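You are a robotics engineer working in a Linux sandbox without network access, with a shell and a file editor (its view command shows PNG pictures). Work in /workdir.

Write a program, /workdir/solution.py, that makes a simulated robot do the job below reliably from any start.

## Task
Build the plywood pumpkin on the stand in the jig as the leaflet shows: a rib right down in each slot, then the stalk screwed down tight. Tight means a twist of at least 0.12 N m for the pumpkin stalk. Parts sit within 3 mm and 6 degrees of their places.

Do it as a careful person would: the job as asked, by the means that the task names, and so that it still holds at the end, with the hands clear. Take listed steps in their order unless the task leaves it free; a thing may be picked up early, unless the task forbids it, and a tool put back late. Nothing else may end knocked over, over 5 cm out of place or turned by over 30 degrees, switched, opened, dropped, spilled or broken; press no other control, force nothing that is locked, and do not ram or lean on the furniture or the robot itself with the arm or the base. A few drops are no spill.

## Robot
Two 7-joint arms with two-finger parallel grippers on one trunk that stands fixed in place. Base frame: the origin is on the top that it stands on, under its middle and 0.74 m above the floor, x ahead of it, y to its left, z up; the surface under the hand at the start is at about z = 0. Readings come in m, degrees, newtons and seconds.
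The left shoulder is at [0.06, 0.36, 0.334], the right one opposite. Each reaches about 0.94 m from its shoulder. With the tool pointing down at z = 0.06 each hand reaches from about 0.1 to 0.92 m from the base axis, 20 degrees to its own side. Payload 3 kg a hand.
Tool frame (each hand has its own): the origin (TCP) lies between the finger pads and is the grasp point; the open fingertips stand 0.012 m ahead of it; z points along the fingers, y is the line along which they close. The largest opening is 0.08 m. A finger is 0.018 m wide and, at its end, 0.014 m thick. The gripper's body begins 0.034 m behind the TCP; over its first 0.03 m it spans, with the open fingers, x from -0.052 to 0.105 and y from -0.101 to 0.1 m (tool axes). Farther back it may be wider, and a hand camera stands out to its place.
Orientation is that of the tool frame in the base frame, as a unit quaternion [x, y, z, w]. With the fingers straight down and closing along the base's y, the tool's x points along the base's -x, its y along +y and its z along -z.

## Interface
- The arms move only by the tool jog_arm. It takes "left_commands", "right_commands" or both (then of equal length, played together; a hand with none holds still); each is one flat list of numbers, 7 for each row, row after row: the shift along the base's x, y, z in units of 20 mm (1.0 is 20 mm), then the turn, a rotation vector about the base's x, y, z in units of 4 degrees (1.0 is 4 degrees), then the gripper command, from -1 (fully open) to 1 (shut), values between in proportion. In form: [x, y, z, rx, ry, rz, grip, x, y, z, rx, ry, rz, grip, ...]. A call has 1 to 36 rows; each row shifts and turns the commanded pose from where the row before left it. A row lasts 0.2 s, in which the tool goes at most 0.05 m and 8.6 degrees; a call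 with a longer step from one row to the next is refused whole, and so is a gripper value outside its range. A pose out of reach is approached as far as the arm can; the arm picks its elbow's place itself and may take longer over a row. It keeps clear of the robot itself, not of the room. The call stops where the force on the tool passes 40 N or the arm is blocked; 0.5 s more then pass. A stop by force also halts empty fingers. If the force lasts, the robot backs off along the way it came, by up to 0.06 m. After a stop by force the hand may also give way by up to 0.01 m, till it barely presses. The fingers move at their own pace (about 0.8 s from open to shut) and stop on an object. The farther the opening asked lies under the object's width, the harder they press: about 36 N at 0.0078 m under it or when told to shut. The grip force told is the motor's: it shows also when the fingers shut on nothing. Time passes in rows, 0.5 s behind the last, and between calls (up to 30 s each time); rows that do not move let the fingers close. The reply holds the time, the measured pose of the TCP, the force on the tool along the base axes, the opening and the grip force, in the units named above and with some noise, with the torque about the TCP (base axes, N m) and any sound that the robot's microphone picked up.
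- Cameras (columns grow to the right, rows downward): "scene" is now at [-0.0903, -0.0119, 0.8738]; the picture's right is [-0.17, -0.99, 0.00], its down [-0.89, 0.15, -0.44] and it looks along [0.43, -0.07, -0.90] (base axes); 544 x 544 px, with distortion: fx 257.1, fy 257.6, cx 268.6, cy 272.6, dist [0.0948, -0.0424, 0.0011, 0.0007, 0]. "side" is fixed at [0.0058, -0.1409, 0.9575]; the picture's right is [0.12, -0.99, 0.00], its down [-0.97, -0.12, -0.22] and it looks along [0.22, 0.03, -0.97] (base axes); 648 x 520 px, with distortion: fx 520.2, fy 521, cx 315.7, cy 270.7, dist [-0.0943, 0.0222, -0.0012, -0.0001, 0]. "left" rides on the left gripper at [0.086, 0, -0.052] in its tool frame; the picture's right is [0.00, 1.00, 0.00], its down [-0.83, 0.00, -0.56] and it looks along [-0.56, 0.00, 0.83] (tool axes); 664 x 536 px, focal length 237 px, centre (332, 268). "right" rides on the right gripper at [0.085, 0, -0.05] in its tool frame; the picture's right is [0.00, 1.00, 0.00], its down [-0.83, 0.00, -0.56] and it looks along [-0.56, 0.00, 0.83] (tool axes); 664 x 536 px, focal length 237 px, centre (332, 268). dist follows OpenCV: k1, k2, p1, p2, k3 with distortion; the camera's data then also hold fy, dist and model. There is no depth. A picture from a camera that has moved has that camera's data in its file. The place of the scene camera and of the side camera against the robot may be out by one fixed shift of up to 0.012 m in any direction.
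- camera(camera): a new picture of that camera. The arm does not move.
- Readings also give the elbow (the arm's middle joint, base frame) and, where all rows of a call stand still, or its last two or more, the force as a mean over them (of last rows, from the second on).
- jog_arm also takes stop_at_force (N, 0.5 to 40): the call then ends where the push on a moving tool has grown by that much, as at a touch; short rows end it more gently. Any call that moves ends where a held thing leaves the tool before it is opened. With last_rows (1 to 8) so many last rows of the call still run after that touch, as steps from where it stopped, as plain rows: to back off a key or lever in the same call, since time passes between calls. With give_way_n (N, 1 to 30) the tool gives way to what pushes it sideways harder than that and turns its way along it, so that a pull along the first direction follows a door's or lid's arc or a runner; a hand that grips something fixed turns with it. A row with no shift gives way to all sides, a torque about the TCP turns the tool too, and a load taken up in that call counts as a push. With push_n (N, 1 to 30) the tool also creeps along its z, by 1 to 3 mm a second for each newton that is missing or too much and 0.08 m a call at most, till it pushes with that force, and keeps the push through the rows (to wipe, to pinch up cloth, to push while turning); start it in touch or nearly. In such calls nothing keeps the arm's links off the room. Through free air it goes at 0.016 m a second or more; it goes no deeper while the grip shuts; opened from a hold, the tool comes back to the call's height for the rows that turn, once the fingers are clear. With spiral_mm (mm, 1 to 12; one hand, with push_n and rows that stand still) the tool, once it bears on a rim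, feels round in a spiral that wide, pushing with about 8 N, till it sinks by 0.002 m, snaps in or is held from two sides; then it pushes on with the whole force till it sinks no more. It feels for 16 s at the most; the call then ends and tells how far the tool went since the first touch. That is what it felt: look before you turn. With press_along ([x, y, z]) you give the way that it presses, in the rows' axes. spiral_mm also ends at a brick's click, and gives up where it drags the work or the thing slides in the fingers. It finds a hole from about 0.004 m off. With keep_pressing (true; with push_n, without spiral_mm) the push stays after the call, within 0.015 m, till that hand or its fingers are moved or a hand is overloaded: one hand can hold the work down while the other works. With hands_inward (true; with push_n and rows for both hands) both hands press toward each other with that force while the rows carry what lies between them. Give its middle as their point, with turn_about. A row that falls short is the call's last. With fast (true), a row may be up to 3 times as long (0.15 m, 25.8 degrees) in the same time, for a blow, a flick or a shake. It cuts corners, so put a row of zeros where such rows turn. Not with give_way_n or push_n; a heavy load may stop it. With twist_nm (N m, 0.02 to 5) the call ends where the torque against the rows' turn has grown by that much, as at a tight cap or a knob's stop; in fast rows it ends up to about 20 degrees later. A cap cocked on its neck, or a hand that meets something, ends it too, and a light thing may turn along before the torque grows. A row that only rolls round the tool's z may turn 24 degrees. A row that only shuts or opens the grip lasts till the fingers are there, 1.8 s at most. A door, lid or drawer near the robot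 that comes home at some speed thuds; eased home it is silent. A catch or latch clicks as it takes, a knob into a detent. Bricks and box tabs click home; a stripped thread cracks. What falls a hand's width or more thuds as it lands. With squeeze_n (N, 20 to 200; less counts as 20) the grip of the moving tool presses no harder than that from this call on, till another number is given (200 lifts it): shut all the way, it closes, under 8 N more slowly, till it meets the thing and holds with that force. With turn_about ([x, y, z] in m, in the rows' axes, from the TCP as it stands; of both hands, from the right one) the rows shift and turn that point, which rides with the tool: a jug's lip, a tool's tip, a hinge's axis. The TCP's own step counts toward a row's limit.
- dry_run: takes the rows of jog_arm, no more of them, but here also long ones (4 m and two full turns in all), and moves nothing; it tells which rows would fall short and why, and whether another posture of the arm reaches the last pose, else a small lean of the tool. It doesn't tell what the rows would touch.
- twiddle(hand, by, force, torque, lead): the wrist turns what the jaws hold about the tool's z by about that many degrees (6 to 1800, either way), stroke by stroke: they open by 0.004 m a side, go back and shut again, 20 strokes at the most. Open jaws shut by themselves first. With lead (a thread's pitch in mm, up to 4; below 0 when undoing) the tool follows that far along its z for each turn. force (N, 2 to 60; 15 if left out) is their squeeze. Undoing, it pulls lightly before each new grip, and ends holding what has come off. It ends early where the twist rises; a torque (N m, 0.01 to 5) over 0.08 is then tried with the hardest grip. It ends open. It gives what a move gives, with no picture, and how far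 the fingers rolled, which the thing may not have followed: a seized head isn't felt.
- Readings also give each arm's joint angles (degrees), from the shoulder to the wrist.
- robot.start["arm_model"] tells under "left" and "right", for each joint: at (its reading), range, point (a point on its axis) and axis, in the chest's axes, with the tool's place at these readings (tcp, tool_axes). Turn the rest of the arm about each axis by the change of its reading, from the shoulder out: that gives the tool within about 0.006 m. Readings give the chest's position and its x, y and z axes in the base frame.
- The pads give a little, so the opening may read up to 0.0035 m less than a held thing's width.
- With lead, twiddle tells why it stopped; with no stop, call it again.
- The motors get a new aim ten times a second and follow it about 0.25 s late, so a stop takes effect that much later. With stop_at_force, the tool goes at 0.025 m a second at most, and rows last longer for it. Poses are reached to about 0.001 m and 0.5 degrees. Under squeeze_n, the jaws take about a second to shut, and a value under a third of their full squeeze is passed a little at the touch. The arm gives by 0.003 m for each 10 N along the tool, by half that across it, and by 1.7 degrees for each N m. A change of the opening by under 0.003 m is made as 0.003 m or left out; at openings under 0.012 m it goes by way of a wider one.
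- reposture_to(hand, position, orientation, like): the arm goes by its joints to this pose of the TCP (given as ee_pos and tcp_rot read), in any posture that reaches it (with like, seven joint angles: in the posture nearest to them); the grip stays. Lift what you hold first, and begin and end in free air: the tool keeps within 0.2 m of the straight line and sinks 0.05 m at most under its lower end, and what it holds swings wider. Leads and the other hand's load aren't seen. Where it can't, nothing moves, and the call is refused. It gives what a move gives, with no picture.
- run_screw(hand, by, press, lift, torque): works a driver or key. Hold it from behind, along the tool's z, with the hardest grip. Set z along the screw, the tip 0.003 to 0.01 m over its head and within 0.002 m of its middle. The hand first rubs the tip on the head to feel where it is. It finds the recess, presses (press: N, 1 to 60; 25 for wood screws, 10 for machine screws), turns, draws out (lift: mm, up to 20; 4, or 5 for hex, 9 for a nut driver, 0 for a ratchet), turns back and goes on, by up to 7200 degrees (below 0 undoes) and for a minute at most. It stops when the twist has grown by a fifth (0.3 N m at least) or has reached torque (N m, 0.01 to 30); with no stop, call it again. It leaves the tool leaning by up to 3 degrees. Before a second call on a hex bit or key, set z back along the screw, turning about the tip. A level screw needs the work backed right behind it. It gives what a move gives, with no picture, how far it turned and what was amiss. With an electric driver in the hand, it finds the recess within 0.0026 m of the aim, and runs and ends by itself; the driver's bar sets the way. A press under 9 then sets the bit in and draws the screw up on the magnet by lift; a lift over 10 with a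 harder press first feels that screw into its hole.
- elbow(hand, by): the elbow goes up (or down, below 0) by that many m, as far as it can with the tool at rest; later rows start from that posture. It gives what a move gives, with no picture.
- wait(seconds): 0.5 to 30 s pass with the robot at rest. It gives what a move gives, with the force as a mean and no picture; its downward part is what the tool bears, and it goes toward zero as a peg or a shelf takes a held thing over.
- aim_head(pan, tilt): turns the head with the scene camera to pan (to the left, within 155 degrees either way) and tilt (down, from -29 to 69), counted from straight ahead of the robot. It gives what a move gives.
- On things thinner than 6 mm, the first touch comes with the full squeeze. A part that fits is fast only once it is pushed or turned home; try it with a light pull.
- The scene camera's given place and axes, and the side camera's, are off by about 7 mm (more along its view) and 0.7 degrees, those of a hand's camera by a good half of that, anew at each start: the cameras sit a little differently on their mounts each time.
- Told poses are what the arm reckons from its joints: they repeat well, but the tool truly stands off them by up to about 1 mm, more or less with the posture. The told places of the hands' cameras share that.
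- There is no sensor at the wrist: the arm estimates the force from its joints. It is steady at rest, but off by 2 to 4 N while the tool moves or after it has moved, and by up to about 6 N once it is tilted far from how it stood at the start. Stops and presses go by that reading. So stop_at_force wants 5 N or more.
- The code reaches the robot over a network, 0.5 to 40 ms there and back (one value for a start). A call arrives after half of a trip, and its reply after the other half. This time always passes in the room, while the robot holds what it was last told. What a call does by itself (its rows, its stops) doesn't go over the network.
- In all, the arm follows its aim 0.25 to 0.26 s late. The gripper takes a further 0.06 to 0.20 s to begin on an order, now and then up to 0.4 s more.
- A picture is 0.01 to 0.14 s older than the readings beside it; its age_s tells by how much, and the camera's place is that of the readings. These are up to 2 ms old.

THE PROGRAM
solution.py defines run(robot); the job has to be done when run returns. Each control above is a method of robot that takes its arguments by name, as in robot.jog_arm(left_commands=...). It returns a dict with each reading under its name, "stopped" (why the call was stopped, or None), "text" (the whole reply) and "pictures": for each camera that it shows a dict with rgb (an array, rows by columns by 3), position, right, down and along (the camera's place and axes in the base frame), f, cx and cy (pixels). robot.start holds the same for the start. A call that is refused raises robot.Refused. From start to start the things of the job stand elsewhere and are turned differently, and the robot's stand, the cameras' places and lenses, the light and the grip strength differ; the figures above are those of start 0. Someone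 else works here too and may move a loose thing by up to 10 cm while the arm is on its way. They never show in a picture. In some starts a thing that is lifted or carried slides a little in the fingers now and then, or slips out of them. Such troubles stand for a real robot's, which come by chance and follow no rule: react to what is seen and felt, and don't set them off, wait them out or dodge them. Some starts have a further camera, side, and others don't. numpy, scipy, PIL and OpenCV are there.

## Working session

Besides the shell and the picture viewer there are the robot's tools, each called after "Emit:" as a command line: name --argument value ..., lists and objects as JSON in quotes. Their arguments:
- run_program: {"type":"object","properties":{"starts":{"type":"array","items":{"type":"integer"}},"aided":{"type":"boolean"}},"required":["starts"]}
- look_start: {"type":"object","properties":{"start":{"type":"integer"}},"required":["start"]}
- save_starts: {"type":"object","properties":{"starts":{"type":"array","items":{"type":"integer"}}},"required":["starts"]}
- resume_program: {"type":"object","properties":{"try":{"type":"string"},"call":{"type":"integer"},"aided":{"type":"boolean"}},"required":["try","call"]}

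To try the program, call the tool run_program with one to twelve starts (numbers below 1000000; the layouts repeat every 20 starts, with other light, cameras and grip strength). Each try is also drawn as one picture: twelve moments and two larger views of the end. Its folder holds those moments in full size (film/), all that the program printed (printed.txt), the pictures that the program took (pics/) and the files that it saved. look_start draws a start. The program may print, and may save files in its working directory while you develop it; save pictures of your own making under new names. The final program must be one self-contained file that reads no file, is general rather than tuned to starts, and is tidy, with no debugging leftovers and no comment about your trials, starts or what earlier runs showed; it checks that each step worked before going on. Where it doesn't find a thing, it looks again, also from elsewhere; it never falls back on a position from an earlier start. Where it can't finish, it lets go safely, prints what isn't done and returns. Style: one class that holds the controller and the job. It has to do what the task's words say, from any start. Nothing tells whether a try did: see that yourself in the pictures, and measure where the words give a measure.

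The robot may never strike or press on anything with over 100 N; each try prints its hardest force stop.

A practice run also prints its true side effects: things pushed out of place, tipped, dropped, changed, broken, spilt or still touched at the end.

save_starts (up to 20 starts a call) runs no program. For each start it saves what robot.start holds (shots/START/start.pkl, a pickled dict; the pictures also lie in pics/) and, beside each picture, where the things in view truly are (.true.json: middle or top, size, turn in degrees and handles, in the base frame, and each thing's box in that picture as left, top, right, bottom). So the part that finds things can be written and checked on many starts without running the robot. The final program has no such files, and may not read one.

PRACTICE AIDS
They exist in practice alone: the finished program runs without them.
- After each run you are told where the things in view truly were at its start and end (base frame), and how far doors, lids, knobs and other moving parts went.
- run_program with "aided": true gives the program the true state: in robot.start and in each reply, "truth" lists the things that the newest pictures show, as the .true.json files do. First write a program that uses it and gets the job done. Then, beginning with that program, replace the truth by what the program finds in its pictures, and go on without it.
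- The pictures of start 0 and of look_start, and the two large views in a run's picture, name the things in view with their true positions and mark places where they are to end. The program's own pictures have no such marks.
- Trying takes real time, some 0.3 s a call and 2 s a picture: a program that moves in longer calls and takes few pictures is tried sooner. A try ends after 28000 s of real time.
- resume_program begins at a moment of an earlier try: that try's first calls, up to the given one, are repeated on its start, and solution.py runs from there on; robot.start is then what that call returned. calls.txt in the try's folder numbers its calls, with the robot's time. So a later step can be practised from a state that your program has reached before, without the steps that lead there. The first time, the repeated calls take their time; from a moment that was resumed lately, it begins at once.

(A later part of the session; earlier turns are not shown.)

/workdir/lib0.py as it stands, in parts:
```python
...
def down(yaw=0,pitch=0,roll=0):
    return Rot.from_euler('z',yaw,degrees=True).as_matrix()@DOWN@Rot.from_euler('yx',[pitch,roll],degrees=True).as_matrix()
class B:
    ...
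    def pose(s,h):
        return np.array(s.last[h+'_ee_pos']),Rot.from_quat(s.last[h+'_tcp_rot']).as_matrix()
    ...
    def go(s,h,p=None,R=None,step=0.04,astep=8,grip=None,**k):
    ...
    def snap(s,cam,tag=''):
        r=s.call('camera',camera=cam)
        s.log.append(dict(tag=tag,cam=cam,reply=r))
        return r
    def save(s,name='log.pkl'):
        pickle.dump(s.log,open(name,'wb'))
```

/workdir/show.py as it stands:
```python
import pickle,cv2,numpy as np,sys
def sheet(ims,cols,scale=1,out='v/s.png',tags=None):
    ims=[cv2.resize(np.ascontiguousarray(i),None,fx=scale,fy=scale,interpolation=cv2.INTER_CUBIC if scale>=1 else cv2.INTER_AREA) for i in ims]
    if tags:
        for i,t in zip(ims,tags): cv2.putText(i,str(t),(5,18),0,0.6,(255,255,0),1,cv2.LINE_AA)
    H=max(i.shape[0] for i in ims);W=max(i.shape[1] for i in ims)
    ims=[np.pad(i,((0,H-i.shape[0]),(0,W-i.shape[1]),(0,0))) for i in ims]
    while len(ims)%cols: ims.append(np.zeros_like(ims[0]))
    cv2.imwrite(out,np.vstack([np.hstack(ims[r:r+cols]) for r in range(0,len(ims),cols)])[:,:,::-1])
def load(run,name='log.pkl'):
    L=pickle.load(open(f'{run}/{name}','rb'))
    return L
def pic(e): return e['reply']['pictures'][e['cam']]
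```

View /workdir/v/s.png

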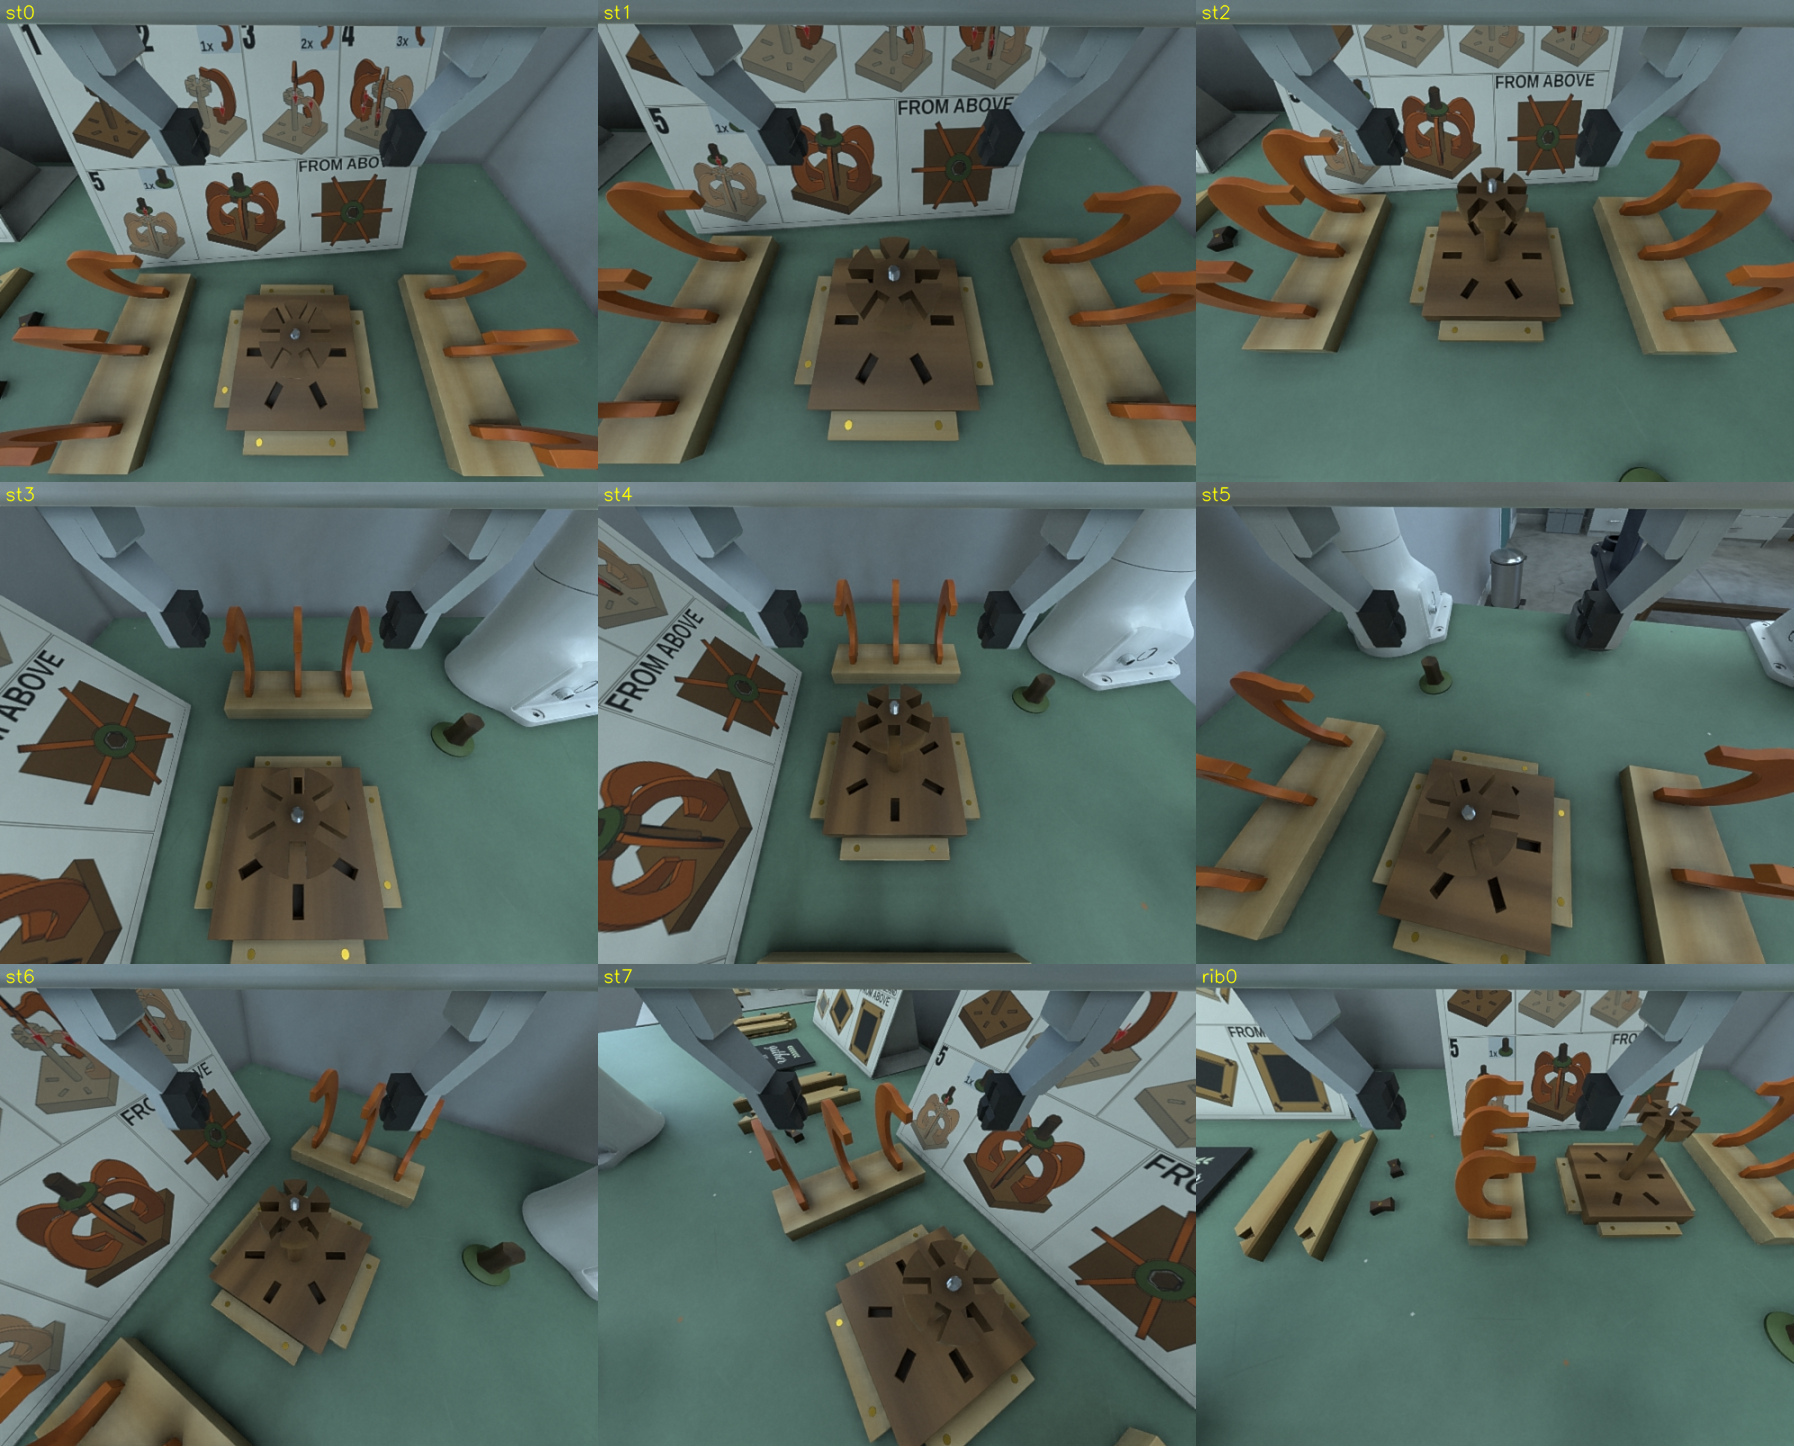

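View /workdir/v/s2.png

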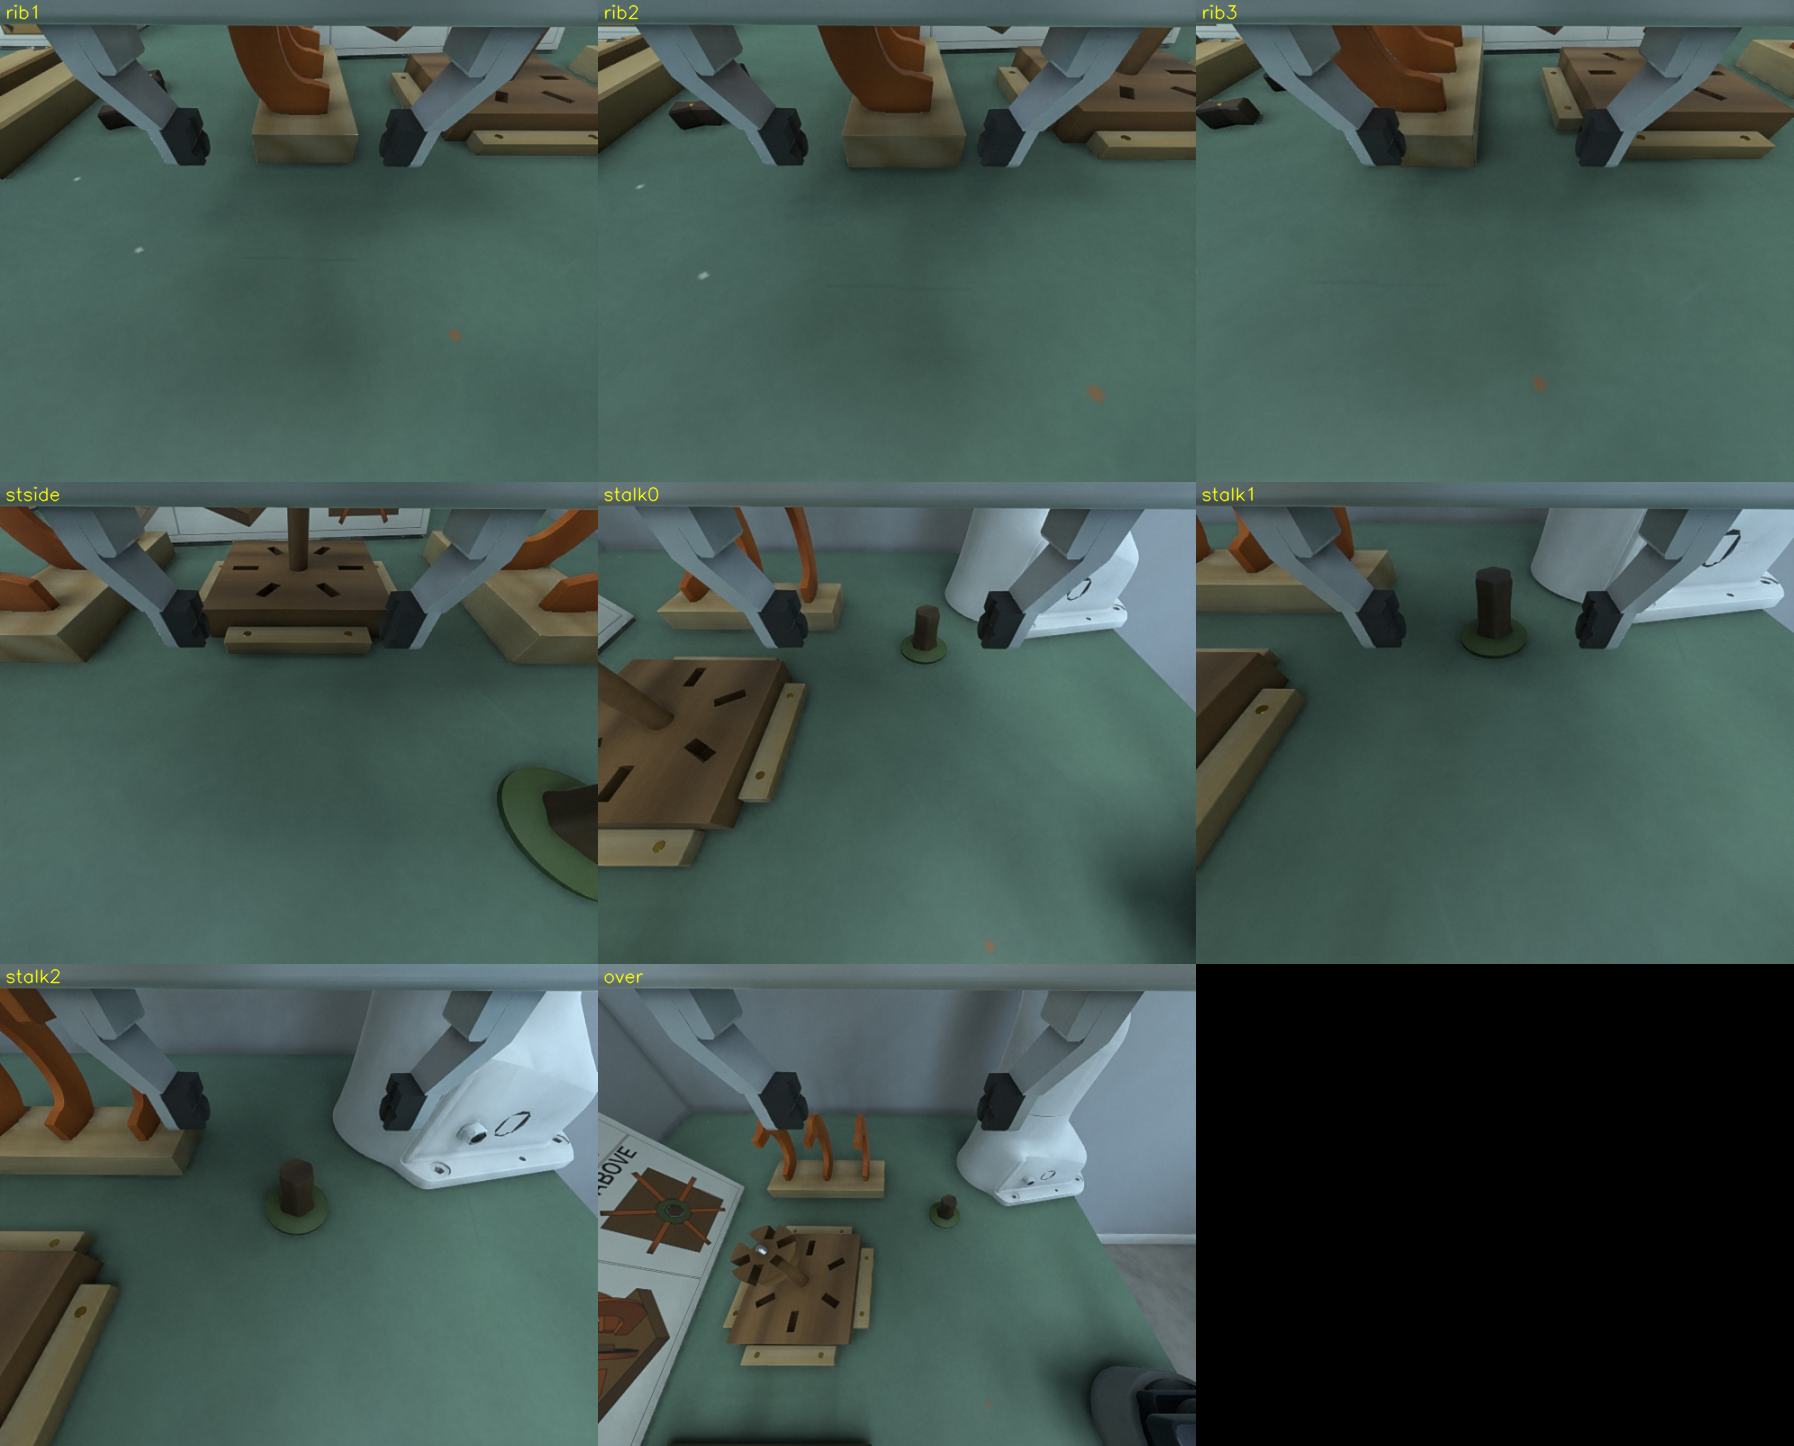

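```bash
cd /workdir; cat > ex2.py <<'E'
def run(robot):
    b=B(robot)
    try:
        p,_=b.pose('left')
        b.go('left',[p[0],p[1],0.36])
        b.go('right',[0.40,-0.40,0.45])
        b.go('left',[0.36,-0.08,0.33],down(0,-25)); b.snap('left','leaflet')
        b.go('left',[0.45,-0.14,0.26],down(0,-10)); b.snap('left','leaflet')
        b.go('left',[0.45,-0.06,0.26],down(0,-10)); b.snap('left','leaflet')
        b.go('left',[0.30,0.051,0.22],down(0,-20)); b.snap('left','rib')
        b.go('left',[0.27,0.051,0.16],down(0,-35)); b.snap('left','rib')
        b.go('left',[0.27,0.02,0.16],down(0,-35)); b.snap('left','rib')
        b.go('left',[0.27,0.08,0.16],down(0,-35)); b.snap('left','rib')
        b.go('left',[0.33,-0.135,0.19],down(0,-30)); b.snap('left','hub')
        b.go('left',[0.365,-0.135,0.165],down(0,-10)); b.snap('left','hub')
        b.go('left',[0.365,-0.135,0.165],down(-60,-10)); b.snap('left','hub')
        b.go('left',[0.365,-0.135,0.165],down(-90,-20)); b.snap('left','hub')
        # grasp first left rib
        b.go('left',[0.30,0.051,0.20],down(-90,0),grip=0.2); b.snap('left','pre')
        b.go('left',[0.30,0.051,0.15],down(-90,0)); b.snap('left','pre')
        b.go('left',[0.30,0.051,0.112],down(-90,0),step=0.01,stop_at_force=8); b.snap('left','pre')
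        r=b.go('left',grip=1); print(r['text'])
        b.snap('left','held')
        r=b.go('left',[0.30,0.051,0.15],down(-90,0),step=0.005); print(r['text'])
        b.snap('left','held')
        b.go('left',[0.30,0.051,0.26],down(-90,0)); b.snap('left','held')
        b.go('left',[0.32,-0.08,0.27],down(-90,0)); b.snap('left','held')
        b.go('left',[0.33,-0.08,0.30],down(0,0)); b.snap('left','held')
        b.go('right',[0.36,-0.30,0.32],down(90,-40))
        b.snap('right','seeheld')
        b.go('right',[0.36,-0.26,0.28],down(90,-40))
        r=b.snap('right','seeheld'); print(r['truth'])
    finally:
        b.save()
E
cat lib0.py ex2.py > solution.py
```

```text
(no output)
```

Emit:
run_program --starts '[0]' --aided true

```text
start 0: the program ran to its end; ended at 39 s after 44 calls; force stops 0; side effects: pk rib1 is still touched; picture: runs/003_start0/film.png
truly, at the start (base frame, m): pumpkin rib middle [0.3, 0.051, 0.067], turned 90.0 degrees; pumpkin rib middle [0.365, 0.051, 0.067], turned 90.0 degrees; pumpkin rib middle [0.43, 0.051, 0.067], turned 90.0 degrees; pumpkin rib middle [0.3, -0.321, 0.067], turned -90.0 degrees; pumpkin rib middle [0.365, -0.321, 0.067], turned -90.0 degrees; pumpkin rib middle [0.43, -0.321, 0.067], turned -90.0 degrees; pumpkin stalk middle [0.17, -0.247, 0.021], turned -78.0 degrees; pumpkin leaflet middle [0.59, -0.081, 0.133], turned -85.0 degrees; slotted oak stand middle [0.365, -0.135, 0.064], turned -90.0 degrees; bow-tie wedge middle [0.395, 0.2, 0.007], turned -20.0 degrees; bow-tie wedge middle [0.325, 0.2, 0.007], turned -120.0 degrees; grooved frame rail middle [0.36, 0.27, 0.011], turned 0.0 degrees; grooved frame rail middle [0.36, 0.34, 0.011], turned 0.0 degrees
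truly, at the end (base frame, m): pumpkin rib middle [0.332, -0.08, 0.255], turned 180.0 degrees; pumpkin rib middle [0.365, 0.051, 0.067], turned 90.0 degrees; pumpkin rib middle [0.43, 0.051, 0.067], turned 90.0 degrees; pumpkin rib middle [0.3, -0.321, 0.067], turned -90.0 degrees; pumpkin rib middle [0.365, -0.321, 0.067], turned -90.0 degrees; pumpkin rib middle [0.43, -0.321, 0.067], turned -90.0 degrees; pumpkin stalk middle [0.17, -0.247, 0.021], turned -78.0 degrees; slotted oak stand middle [0.365, -0.135, 0.064], turned -90.0 degrees; pumpkin leaflet middle [0.59, -0.081, 0.133], turned -85.0 degrees; bow-tie wedge middle [0.325, 0.2, 0.007], turned -120.0 degrees; bow-tie wedge middle [0.395, 0.2, 0.007], turned -20.0 degrees
.24 -0.08] F[0.5, 0.1, -0.8] T[0.05, 0.04, 0.07] w0.008 q[-66.7, 3.2, 126.6, 130.5, -3.5, 51.4, -27.9] None []
go left t=33.6 [ 0.3306 -0.0796  0.2998] err [ 0.6  0.4 -0.2] [-0.11  0.23 -0.34] F[0.5, -0.6, -0.1] T[0.05, 0.0, -0.02] w0.008 q[-71.5, 5.1, 130.5, 127.4, -4.4, 56.0, 61.3] None []
go right t=37.2 [ 0.3804 -0.3517  0.3849] err [ 20.4 -51.7  64.9] [-16.42  16.16 -43.66] F[-0.9, -1.6, 0.4] T[0.13, -0.22, -0.08] w0.08 q[9.1, -50.4, -15.2, 155.7, 8.4, 66.2, -47.2] stopped in row 8 (right hand): the arm was blocked (forearm on something outside); the commanded pose is now the measured one []
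go right t=39.1 [ 0.3766 -0.3362  0.3651] err [ 16.6 -76.2  85.1] [-13.87  13.21 -35.81] F[-1.0, -2.6, -0.6] T[0.27, -0.14, -0.08] w0.08 q[9.3, -50.6, -15.1, 159.2, 12.7, 63.3, -57.3] stopped in row 3 (right hand): the arm was blocked (forearm on something outside); the commanded pose is now the measured one []
[{'name': 'pumpkin rib', 'centre': [0.332, -0.08, 0.255], 'size': [0.076, 0.008, 0.116], 'yaw': 180.0, 'tilt': 0, 'foot_top_z': [0.197, 0.313]}, {'name': 'pumpkin rib', 'centre': [0.365, 0.051, 0.067], 'size': [0.076, 0.008, 0.116], 'yaw': 90.0, 'tilt': 0, 'foot_top_z': [0.009, 0.125]}, {'name': 'pumpkin rib', 'centre': [0.43, 0.051, 0.067], 'size': [0.076, 0.008, 0.116], 'yaw': 90.0, 'tilt': 0, 'foot_top_z': [0.009, 0.125]}, {'name': 'pumpkin rib', 'centre': [0.3, -0.321, 0.067], 'size': [0.076, 0.008, 0.116], 'yaw': -90.0, 'tilt': 0, 'foot_top_z': [0.009, 0.125]}, {'name': 'pumpkin rib', 'centre': [0.365, -0.321, 0.067], 'size': [0.076, 0.008, 0.116], 'yaw': -90.0, 'tilt': 0, 'foot_top_z': [0.009, 0.125]}, {'name': 'pumpkin rib', 'centre': [0.43, -0.321, 0.067], 'size': [0.076, 0.008, 0.116], 'yaw': -90.0, 'tilt': 0, 'foot_top_z': [0.009, 0.125]}, {'name': 'pumpkin stalk', 'centre': [0.17, -0.247, 0.021], 'size': [0.05, 0.05, 0.042], 'yaw': -78.0, 'tilt': 0, 'foot_top_z': [0.0, 0.042]}, {'name': 'slotted oak stand', 'centre': [0.365, -0.135, 0.064], 'size': [0.132, 0.132, 0.127], 'yaw': -90.0, 'tilt': 0, 'foot_top_z': [0.0, 0.127]}, {'name': 'pumpkin leaflet', 'centre': [0.59, -0.081, 0.133], 'size': [0.42, 0.193, 0.265], 'yaw': -85.0, 'tilt': 0, 'foot_top_z': [0.0, 0.265]}, {'name': 'bow-tie wedge', 'centre': [0.325, 0.2, 0.007], 'size': [0.033, 0.033, 0.014], 'yaw': -120.0, 'tilt': 0, 'foot_top_z': [0.0, 0.014]}, {'name': 'bow-tie wedge', 'centre': [0.395, 0.2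, 0.007], 'size': [0.033, 0.033, 0.014], 'yaw': -20.0, 'tilt': 0, 'foot_top_z': [0.0, 0.014]}]
```

```bash
cd /workdir; grep '^go' runs/003_start0/printed.txt | cut -c1-230 | tail -16; grep -i sound runs/003_start0/printed.txt; python3 -c "
from show import *
L=load('runs/003_start0')
print([e['tag'] for e in L])
S=L[3:11]+[L[1]]
sheet([pic(e)['rgb'][::-1,::-1] for e in S],3,0.9,'v/s.png',[e['tag'] for e in S])
S=L[11:]
sheet([pic(e)['rgb'][::-1,::-1] for e in S],4,0.7,'v/s2.png',[e['tag'] for e in S])
"
```

```text
go left t=10.2 [0.27   0.0197 0.1602] err [ 0.  -0.3  0.2] [-0.37 -0.02 -0.36] F[0.3, 1.1, -1.4] T[-0.05, -0.16, -0.07] w0.08 q[1.9, -15.3, 62.1, 160.0, -58.6, 20.7, 119.2] None []
go left t=13.2 [0.27   0.0806 0.1594] err [ 0.   0.6 -0.6] [-0.07 -0.02 -0.14] F[-0.2, -1.3, 0.1] T[0.24, -0.09, -0.03] w0.08 q[-2.3, -43.9, 92.7, 171.0, 51.7, 11.3, 39.9] None []
go left t=15.0 [ 0.331  -0.1352  0.1898] err [ 1.  -0.2 -0.2] [0.49 0.2  0.37] F[0.7, 0.3, 0.0] T[0.09, -0.1, -0.05] w0.08 q[-38.4, -44.4, 105.7, 131.0, 28.3, 29.1, 52.1] None []
go left t=16.2 [ 0.3639 -0.1344  0.1657] err [-1.1  0.6  0.7] [-0.08  0.02 -0.35] F[0.5, 0.4, -0.2] T[0.02, 0.01, -0.01] w0.08 q[-59.9, -34.2, 119.0, 122.9, 33.8, 39.1, 38.2] None []
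go left t=18.4 [ 0.3653 -0.1352  0.1648] err [ 0.3 -0.2 -0.2] [-0.08 -0.01  0.28] F[0.2, -0.1, 0.4] T[0.01, -0.01, 0.1] w0.08 q[-76.4, -22.7, 135.7, 126.5, 31.2, 30.2, -23.0] None []
go left t=20.0 [ 0.3647 -0.1357  0.1657] err [-0.3 -0.7  0.7] [ 0.13  0.15 -0.11] F[-0.4, 0.9, 0.2] T[-0.06, -0.1, -0.03] w0.08 q[-84.8, -19.5, 143.9, 128.3, 51.5, 26.6, -72.7] None []
go left t=21.7 [0.2994 0.0515 0.1994] err [-0.6  0.5 -0.6] [-0.49 -0.16  0.08] F[-0.1, -0.2, 0.9] T[0.03, -0.13, 0.08] w0.0318 q[-80.9, 21.1, 129.7, 155.9, -25.1, 40.2, -19.6] None []
go left t=22.7 [0.3004 0.0501 0.1499] err [ 0.4 -0.9 -0.1] [ 0.49  0.   -0.  ] F[-1.2, 0.1, -1.0] T[0.06, -0.3, 0.05] w0.0318 q[-75.4, 9.4, 124.7, 157.0, -16.2, 29.7, -26.1] None []
go left t=24.8 [0.3    0.0511 0.1117] err [ 0.   0.1 -0.3] [-0.08  0.08 -0.  ] F[1.4, 0.6, 0.0] T[-0.16, 0.15, 0.06] w0.0318 q[-68.1, -2.3, 121.5, 157.9, 6.0, 21.0, -42.2] None []
go left t=26.0 [0.3001 0.0511 0.1117] err [0.1 0.  0. ] [0. 0. 0.] F[1.3, 0.6, 0.0] T[-0.16, 0.14, 0.08] w0.008 q[-68.1, -2.3, 121.5, 157.9, 5.9, 21.0, -42.2] None []
go left t=28.1 [0.3007 0.0512 0.1509] err [0.7 0.2 0.9] [-0.08  0.08 -0.  ] F[0.5, 0.2, -1.4] T[-0.03, -0.05, -0.07] w0.008 q[-73.7, 10.6, 122.3, 157.3, -18.0, 29.6, -25.2] None []
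go left t=29.3 [0.2996 0.0517 0.2598] err [-0.4  0.7 -0.2] [-0.08  0.08 -0.  ] F[0.0, 1.0, -0.1] T[-0.12, -0.03, -0.05] w0.008 q[-83.0, 30.1, 134.7, 151.9, -26.2, 53.4, -17.7] None []
go left t=30.7 [ 0.3193 -0.081   0.2701] err [-0.7 -1.   0.1] [ 0.08 -0.24 -0.08] F[0.5, 0.1, -0.8] T[0.05, 0.04, 0.07] w0.008 q[-66.7, 3.2, 126.6, 130.5, -3.5, 51.4, -27.9] None []
go left t=33.6 [ 0.3306 -0.0796  0.2998] err [ 0.6  0.4 -0.2] [-0.11  0.23 -0.34] F[0.5, -0.6, -0.1] T[0.05, 0.0, -0.02] w0.008 q[-71.5, 5.1, 130.5, 127.4, -4.4, 56.0, 61.3] None []
go right t=37.2 [ 0.3804 -0.3517  0.3849] err [ 20.4 -51.7  64.9] [-16.42  16.16 -43.66] F[-0.9, -1.6, 0.4] T[0.13, -0.22, -0.08] w0.08 q[9.1, -50.4, -15.2, 155.7, 8.4, 66.2, -47.2] stopped in row 8 (right hand): the arm was block
go right t=39.1 [ 0.3766 -0.3362  0.3651] err [ 16.6 -76.2  85.1] [-13.87  13.21 -35.81] F[-1.0, -2.6, -0.6] T[0.27, -0.14, -0.08] w0.08 q[9.3, -50.6, -15.1, 159.2, 12.7, 63.3, -57.3] stopped in row 3 (right hand): the arm was blo
['leaflet', 'leaflet', 'leaflet', 'rib', 'rib', 'rib', 'rib', 'hub', 'hub', 'hub', 'hub', 'pre', 'pre', 'pre', 'held', 'held', 'held', 'held', 'held', 'seeheld', 'seeheld']
```

View /workdir/v/s.png

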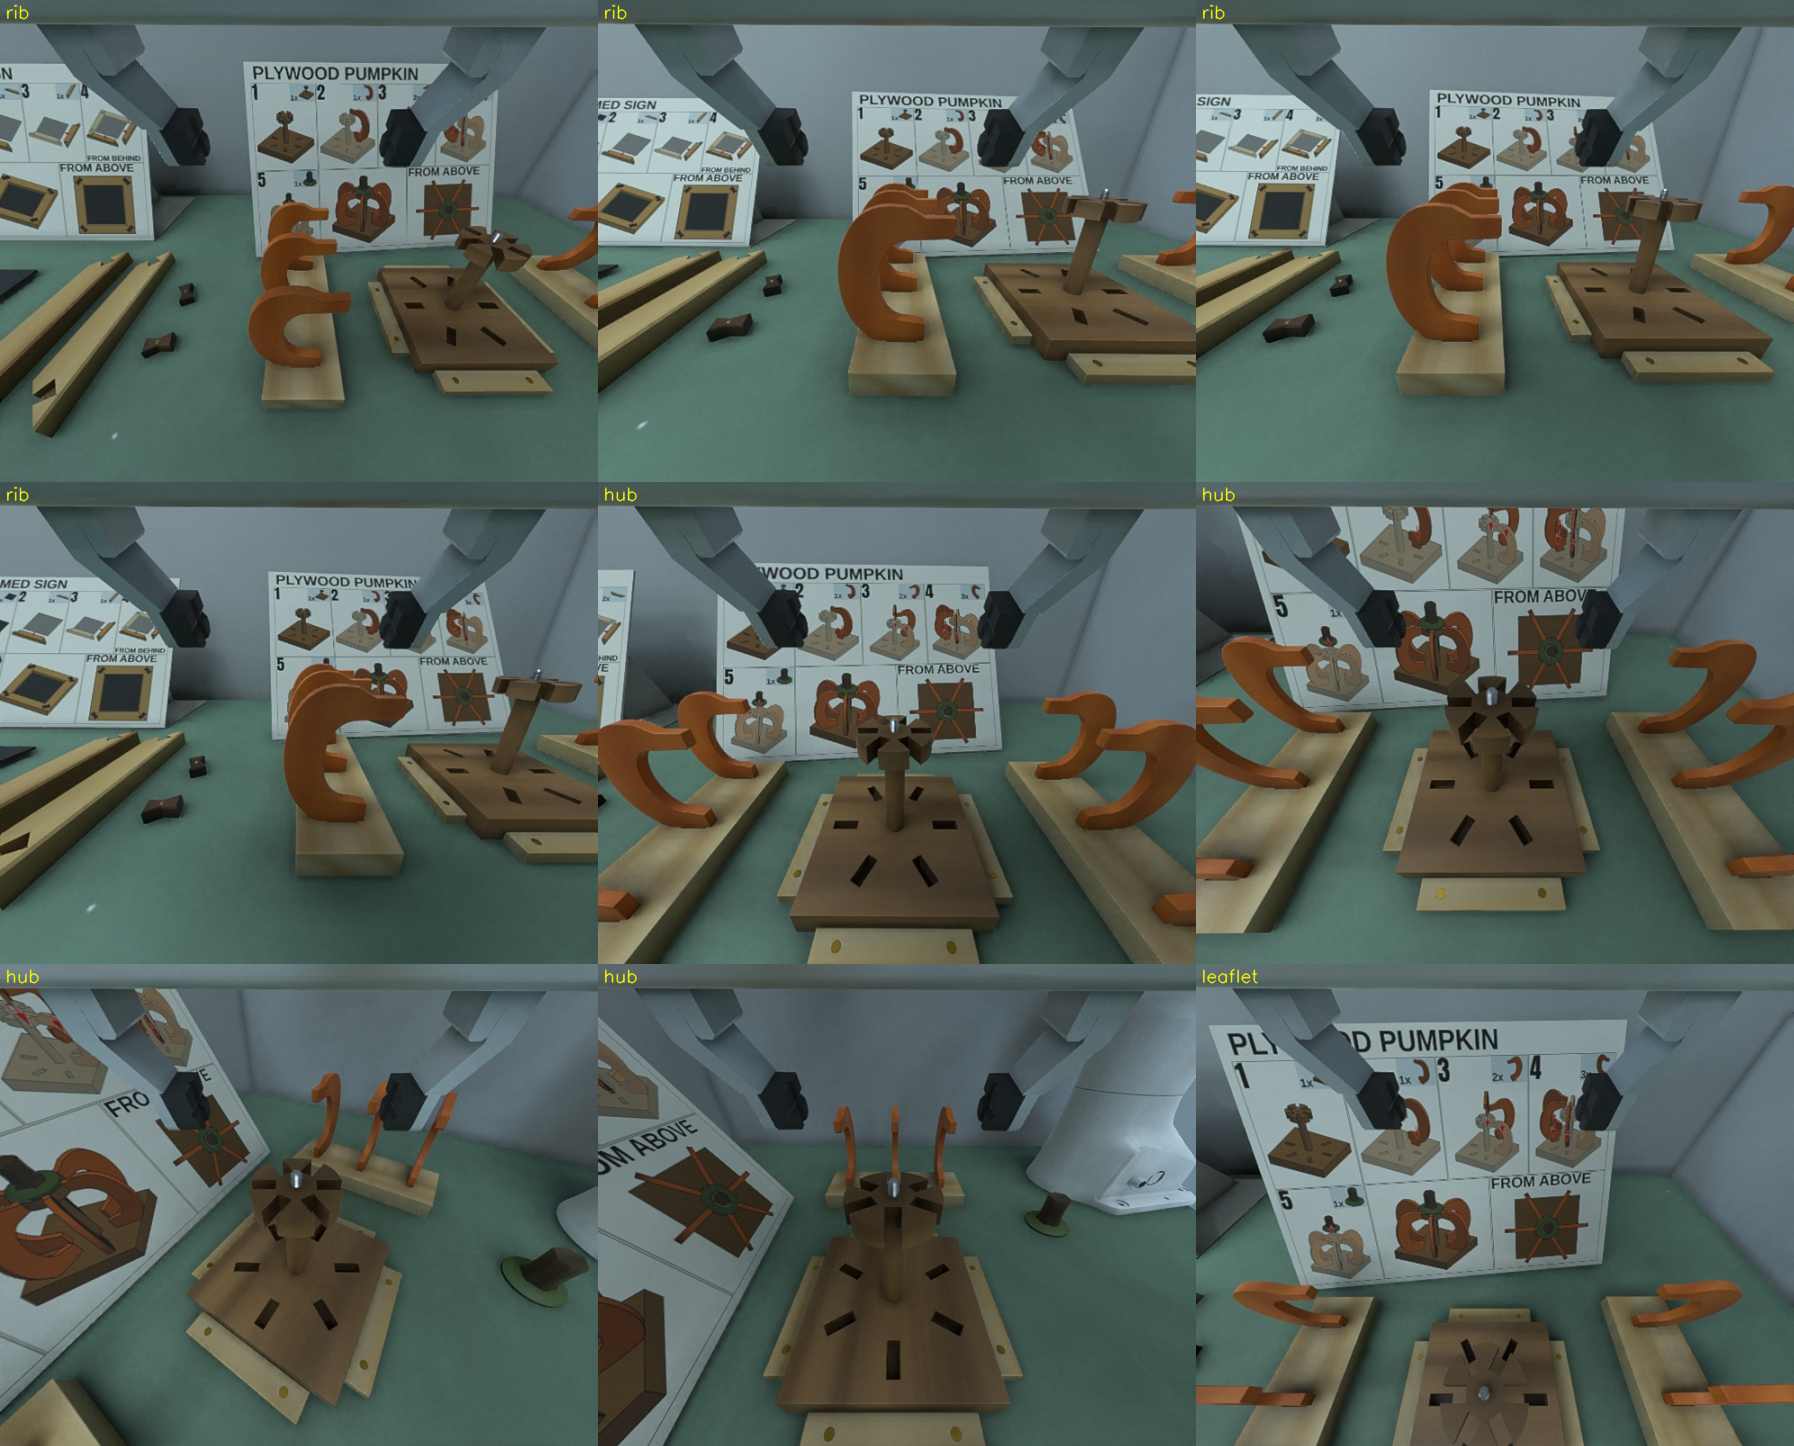

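View /workdir/v/s2.png

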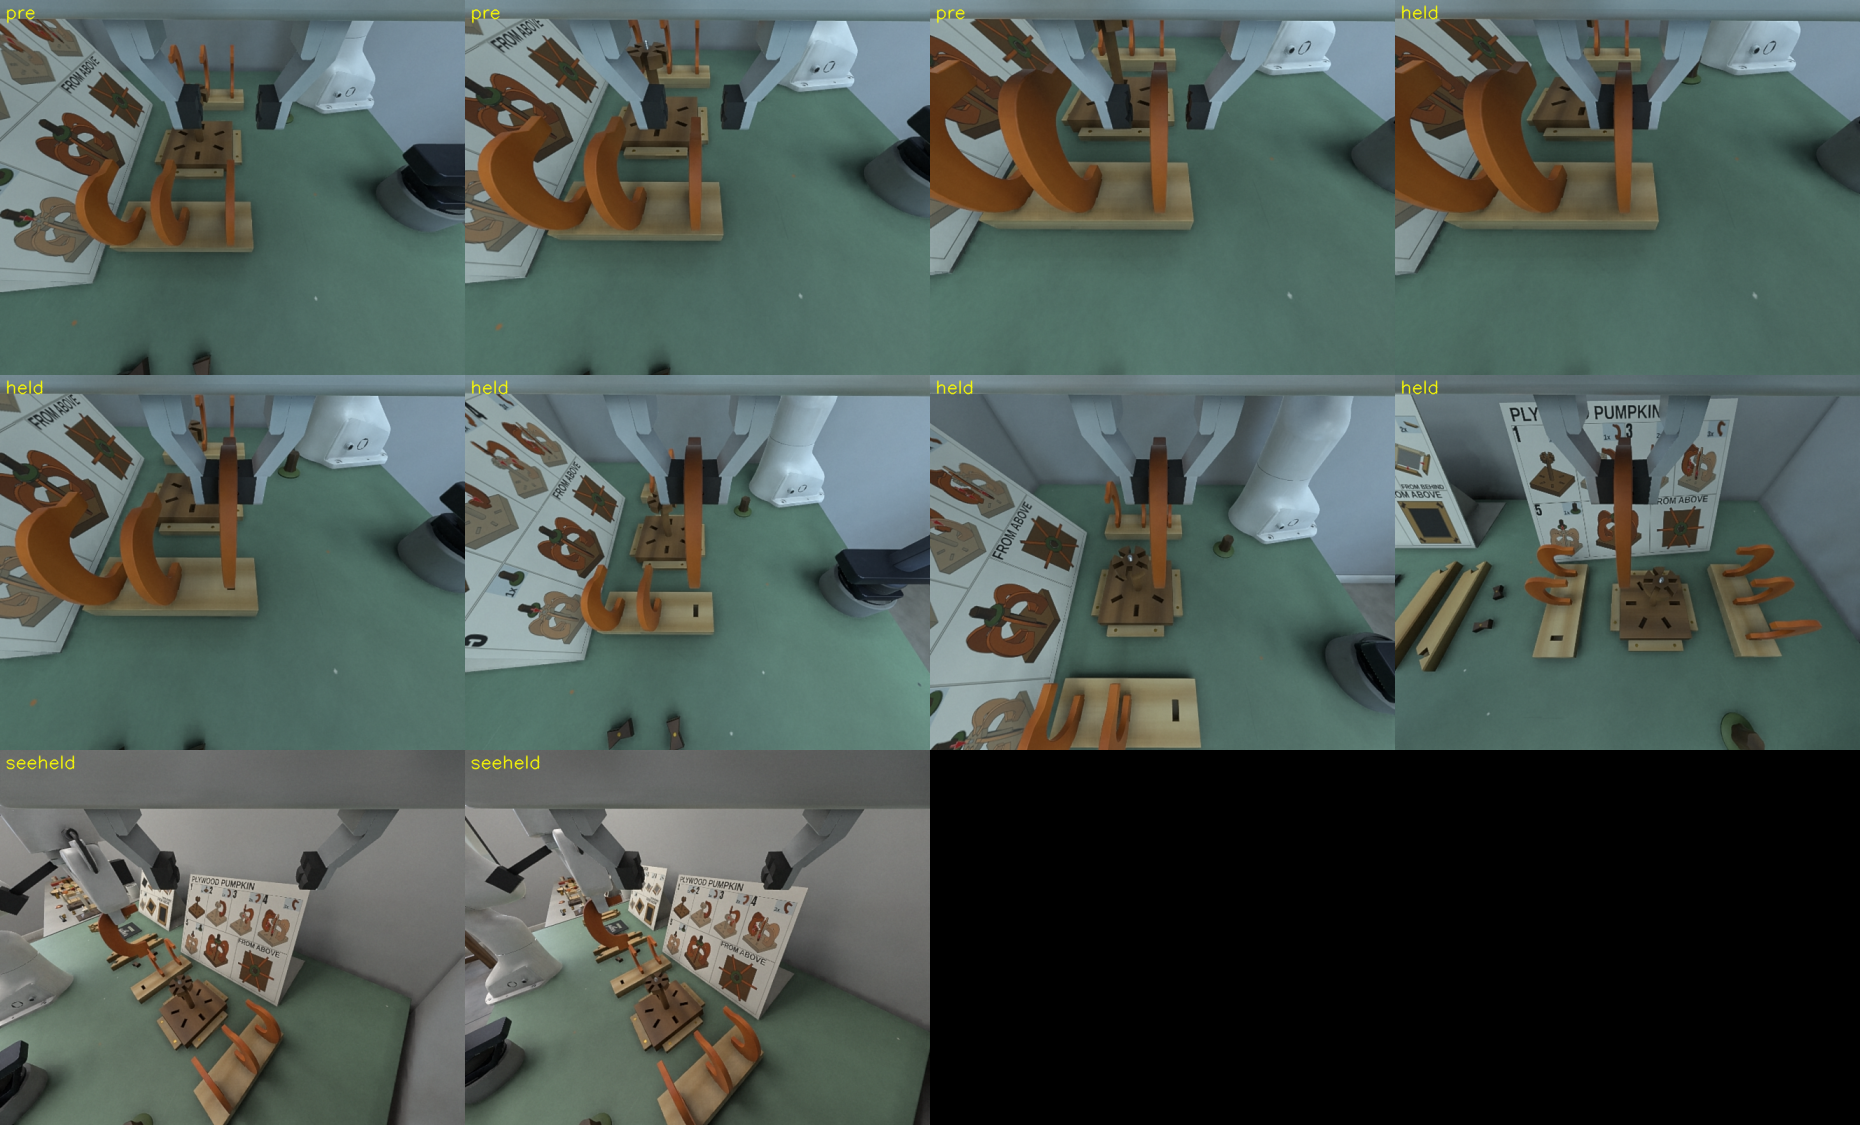

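View /workdir/runs/003_start0/film.png

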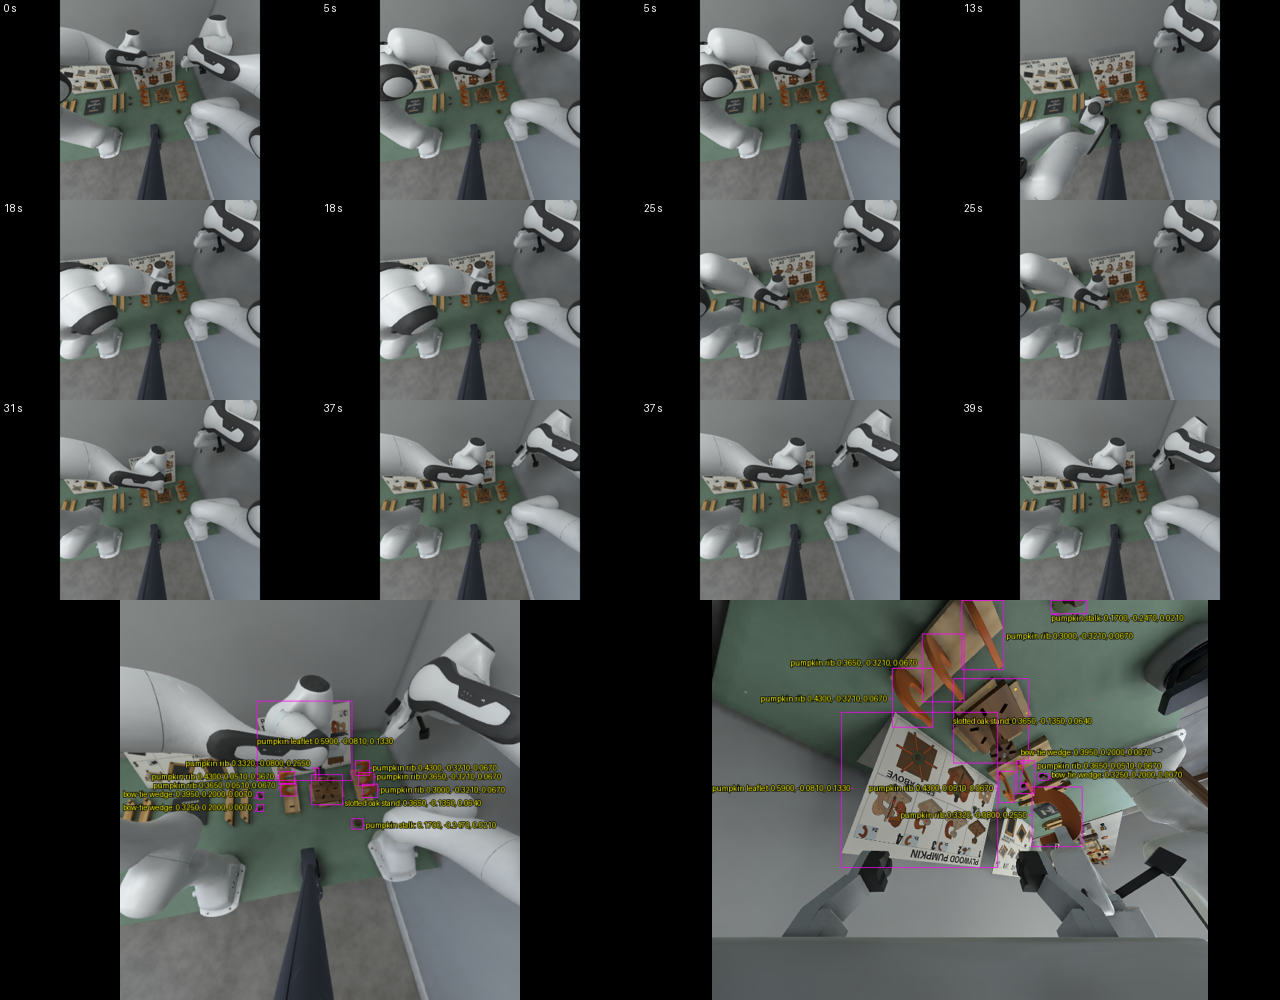

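```bash
cd /workdir
cat > geo.py <<'E'
import numpy as np, cv2
from scipy.spatial.transform import Rotation as Rot
def campose(p,d=np.zeros(6)):
    R=np.stack([p['right'],p['down'],p['along']],1); R=Rot.from_matrix(R).as_matrix()
    return np.array(p['position'])+R@d[:3], R@Rot.from_rotvec(d[3:]).as_matrix()
def proj(p,X,d=np.zeros(6)):
    c,R=campose(p,d); Y=(np.asarray(X)-c)@R
    return Y[...,:2]/Y[...,2:]*p['f']+[p['cx'],p['cy']]
def rect(p,o,u,v,nu,nv,res,d=np.zeros(6),interp=cv2.INTER_CUBIC):
    a,b=np.meshgrid(np.arange(nu)*res,np.arange(nv)*res)
    X=np.array(o)+a[...,None]*np.array(u)+b[...,None]*np.array(v)
    uv=proj(p,X,d).astype(np.float32)
    return cv2.remap(p['rgb'],uv[...,0],uv[...,1],interp)
E
cat > ba.py <<'E'
from show import *; from geo import *
from scipy.optimize import least_squares
L=load('runs/002_start0')+[e for e in load('runs/003_start0')[:13] if e['cam']=='left']
P=[pic(e) for e in L]
sift=cv2.SIFT_create(contrastThreshold=0.02,enable_precise_upscale=True)
F=[]
for p in P:
    g=cv2.cvtColor(p['rgb'],cv2.COLOR_RGB2GRAY); m=np.zeros_like(g); m[:345]=255; m[345:495,250:415]=255
    F.append(sift.detectAndCompute(g,m))
bf=cv2.BFMatcher()
M=[]
def rays(p,uv,d):
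    c,R=campose(p,d); r=np.c_[(uv-[p['cx'],p['cy']])/p['f'],np.ones(len(uv))]@R.T
    return c,r/np.linalg.norm(r,axis=1)[:,None]
def epi(i,j,a,b,d):
    c1,r1=rays(P[i],a,d);c2,r2=rays(P[j],b,d)
    t=c2-c1; n1=np.cross(t,r1); n2=np.cross(t,r2)
    return (n1*r2).sum(1)/np.sqrt((n1**2).sum(1)+(n2**2).sum(1))*237
for i in range(len(P)):
  for j in range(i):
    if F[i][1] is None or F[j][1] is None or len(F[j][0])<3: continue
    if np.linalg.norm(P[i]['position']-P[j]['position'])<0.03: continue
    m=[x[0] for x in bf.knnMatch(F[i][1],F[j][1],k=2) if x[0].distance<0.65*x[1].distance]
    if len(m)<8: continue
    a=np.array([F[i][0][x.queryIdx].pt for x in m]);b=np.array([F[j][0][x.trainIdx].pt for x in m])
    k=abs(epi(i,j,a,b,np.zeros(6)))<4
    if k.sum()>7: M.append((i,j,a[k],b[k]))
print(len(M),sum(len(m[2]) for m in M))
def res(x):
    return np.concatenate([epi(i,j,a-x[6:8]*0,b-x[6:8]*0,x[:6]) for i,j,a,b in M]+[x[:3]/0.004,x[3:6]/0.007,x[6:]])
r=least_squares(res,np.zeros(8),loss='cauchy',f_scale=0.3,x_scale=[.004]*3+[.007]*3+[1,1])
print(r.x[:3]*1000,np.degrees(r.x[3:6]),np.median(abs(r.fun)),np.median(abs(res(np.zeros(8)))))
np.save('d0.npy',r.x[:6])
E
python3 ba.py; cat > /tmp/a.py <<'E'
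import sys; sys.path.insert(0,'/workdir')
from show import *; from geo import *
d=np.load('d0.npy')
A=load('runs/002_start0');Bb=load('runs/003_start0')
def grid(im,res,o):
    im=im.copy()
    for k in range(0,max(im.shape[:2]),int(round(0.01/res))):
        cv2.line(im,(k,0),(k,8),(255,255,0),1);cv2.line(im,(0,k),(8,k),(255,255,0),1)
        for l in range(0,max(im.shape[:2]),int(round(0.01/res))): cv2.circle(im,(k,l),1,(0,255,255),-1)
    return im
res=0.0002
ims=[grid(rect(pic(Bb[k]),[0.296,0.101,0.14],[0,-1,0],[0,0,-1],500,700,res,d),res,0) for k in (4,5,6)]
sheet(ims,3,1,'v/s.png')
ims=[grid(rect(pic(A[k]),[0.365+0.08,-0.135+0.08,0.022],[0,-1,0],[-1,0,0],640,640,0.00025,d),0.00025,0) for k in (3,4,6)]
ims+=[grid(rect(pic(Bb[k]),[0.365+0.04,-0.135+0.04,0.115],[0,-1,0],[-1,0,0],640,640,0.000125,d),0.000125,0) for k in (8,9,10)]
sheet(ims,3,1,'v/s2.png')
E
python3 /tmp/a.py
```

```text
201 8584
[-2.01736337 -2.50718895  3.73118173] [ 0.04046937  0.02856394 -0.19262803] 0.19458469003913792 0.34502252450666737
```

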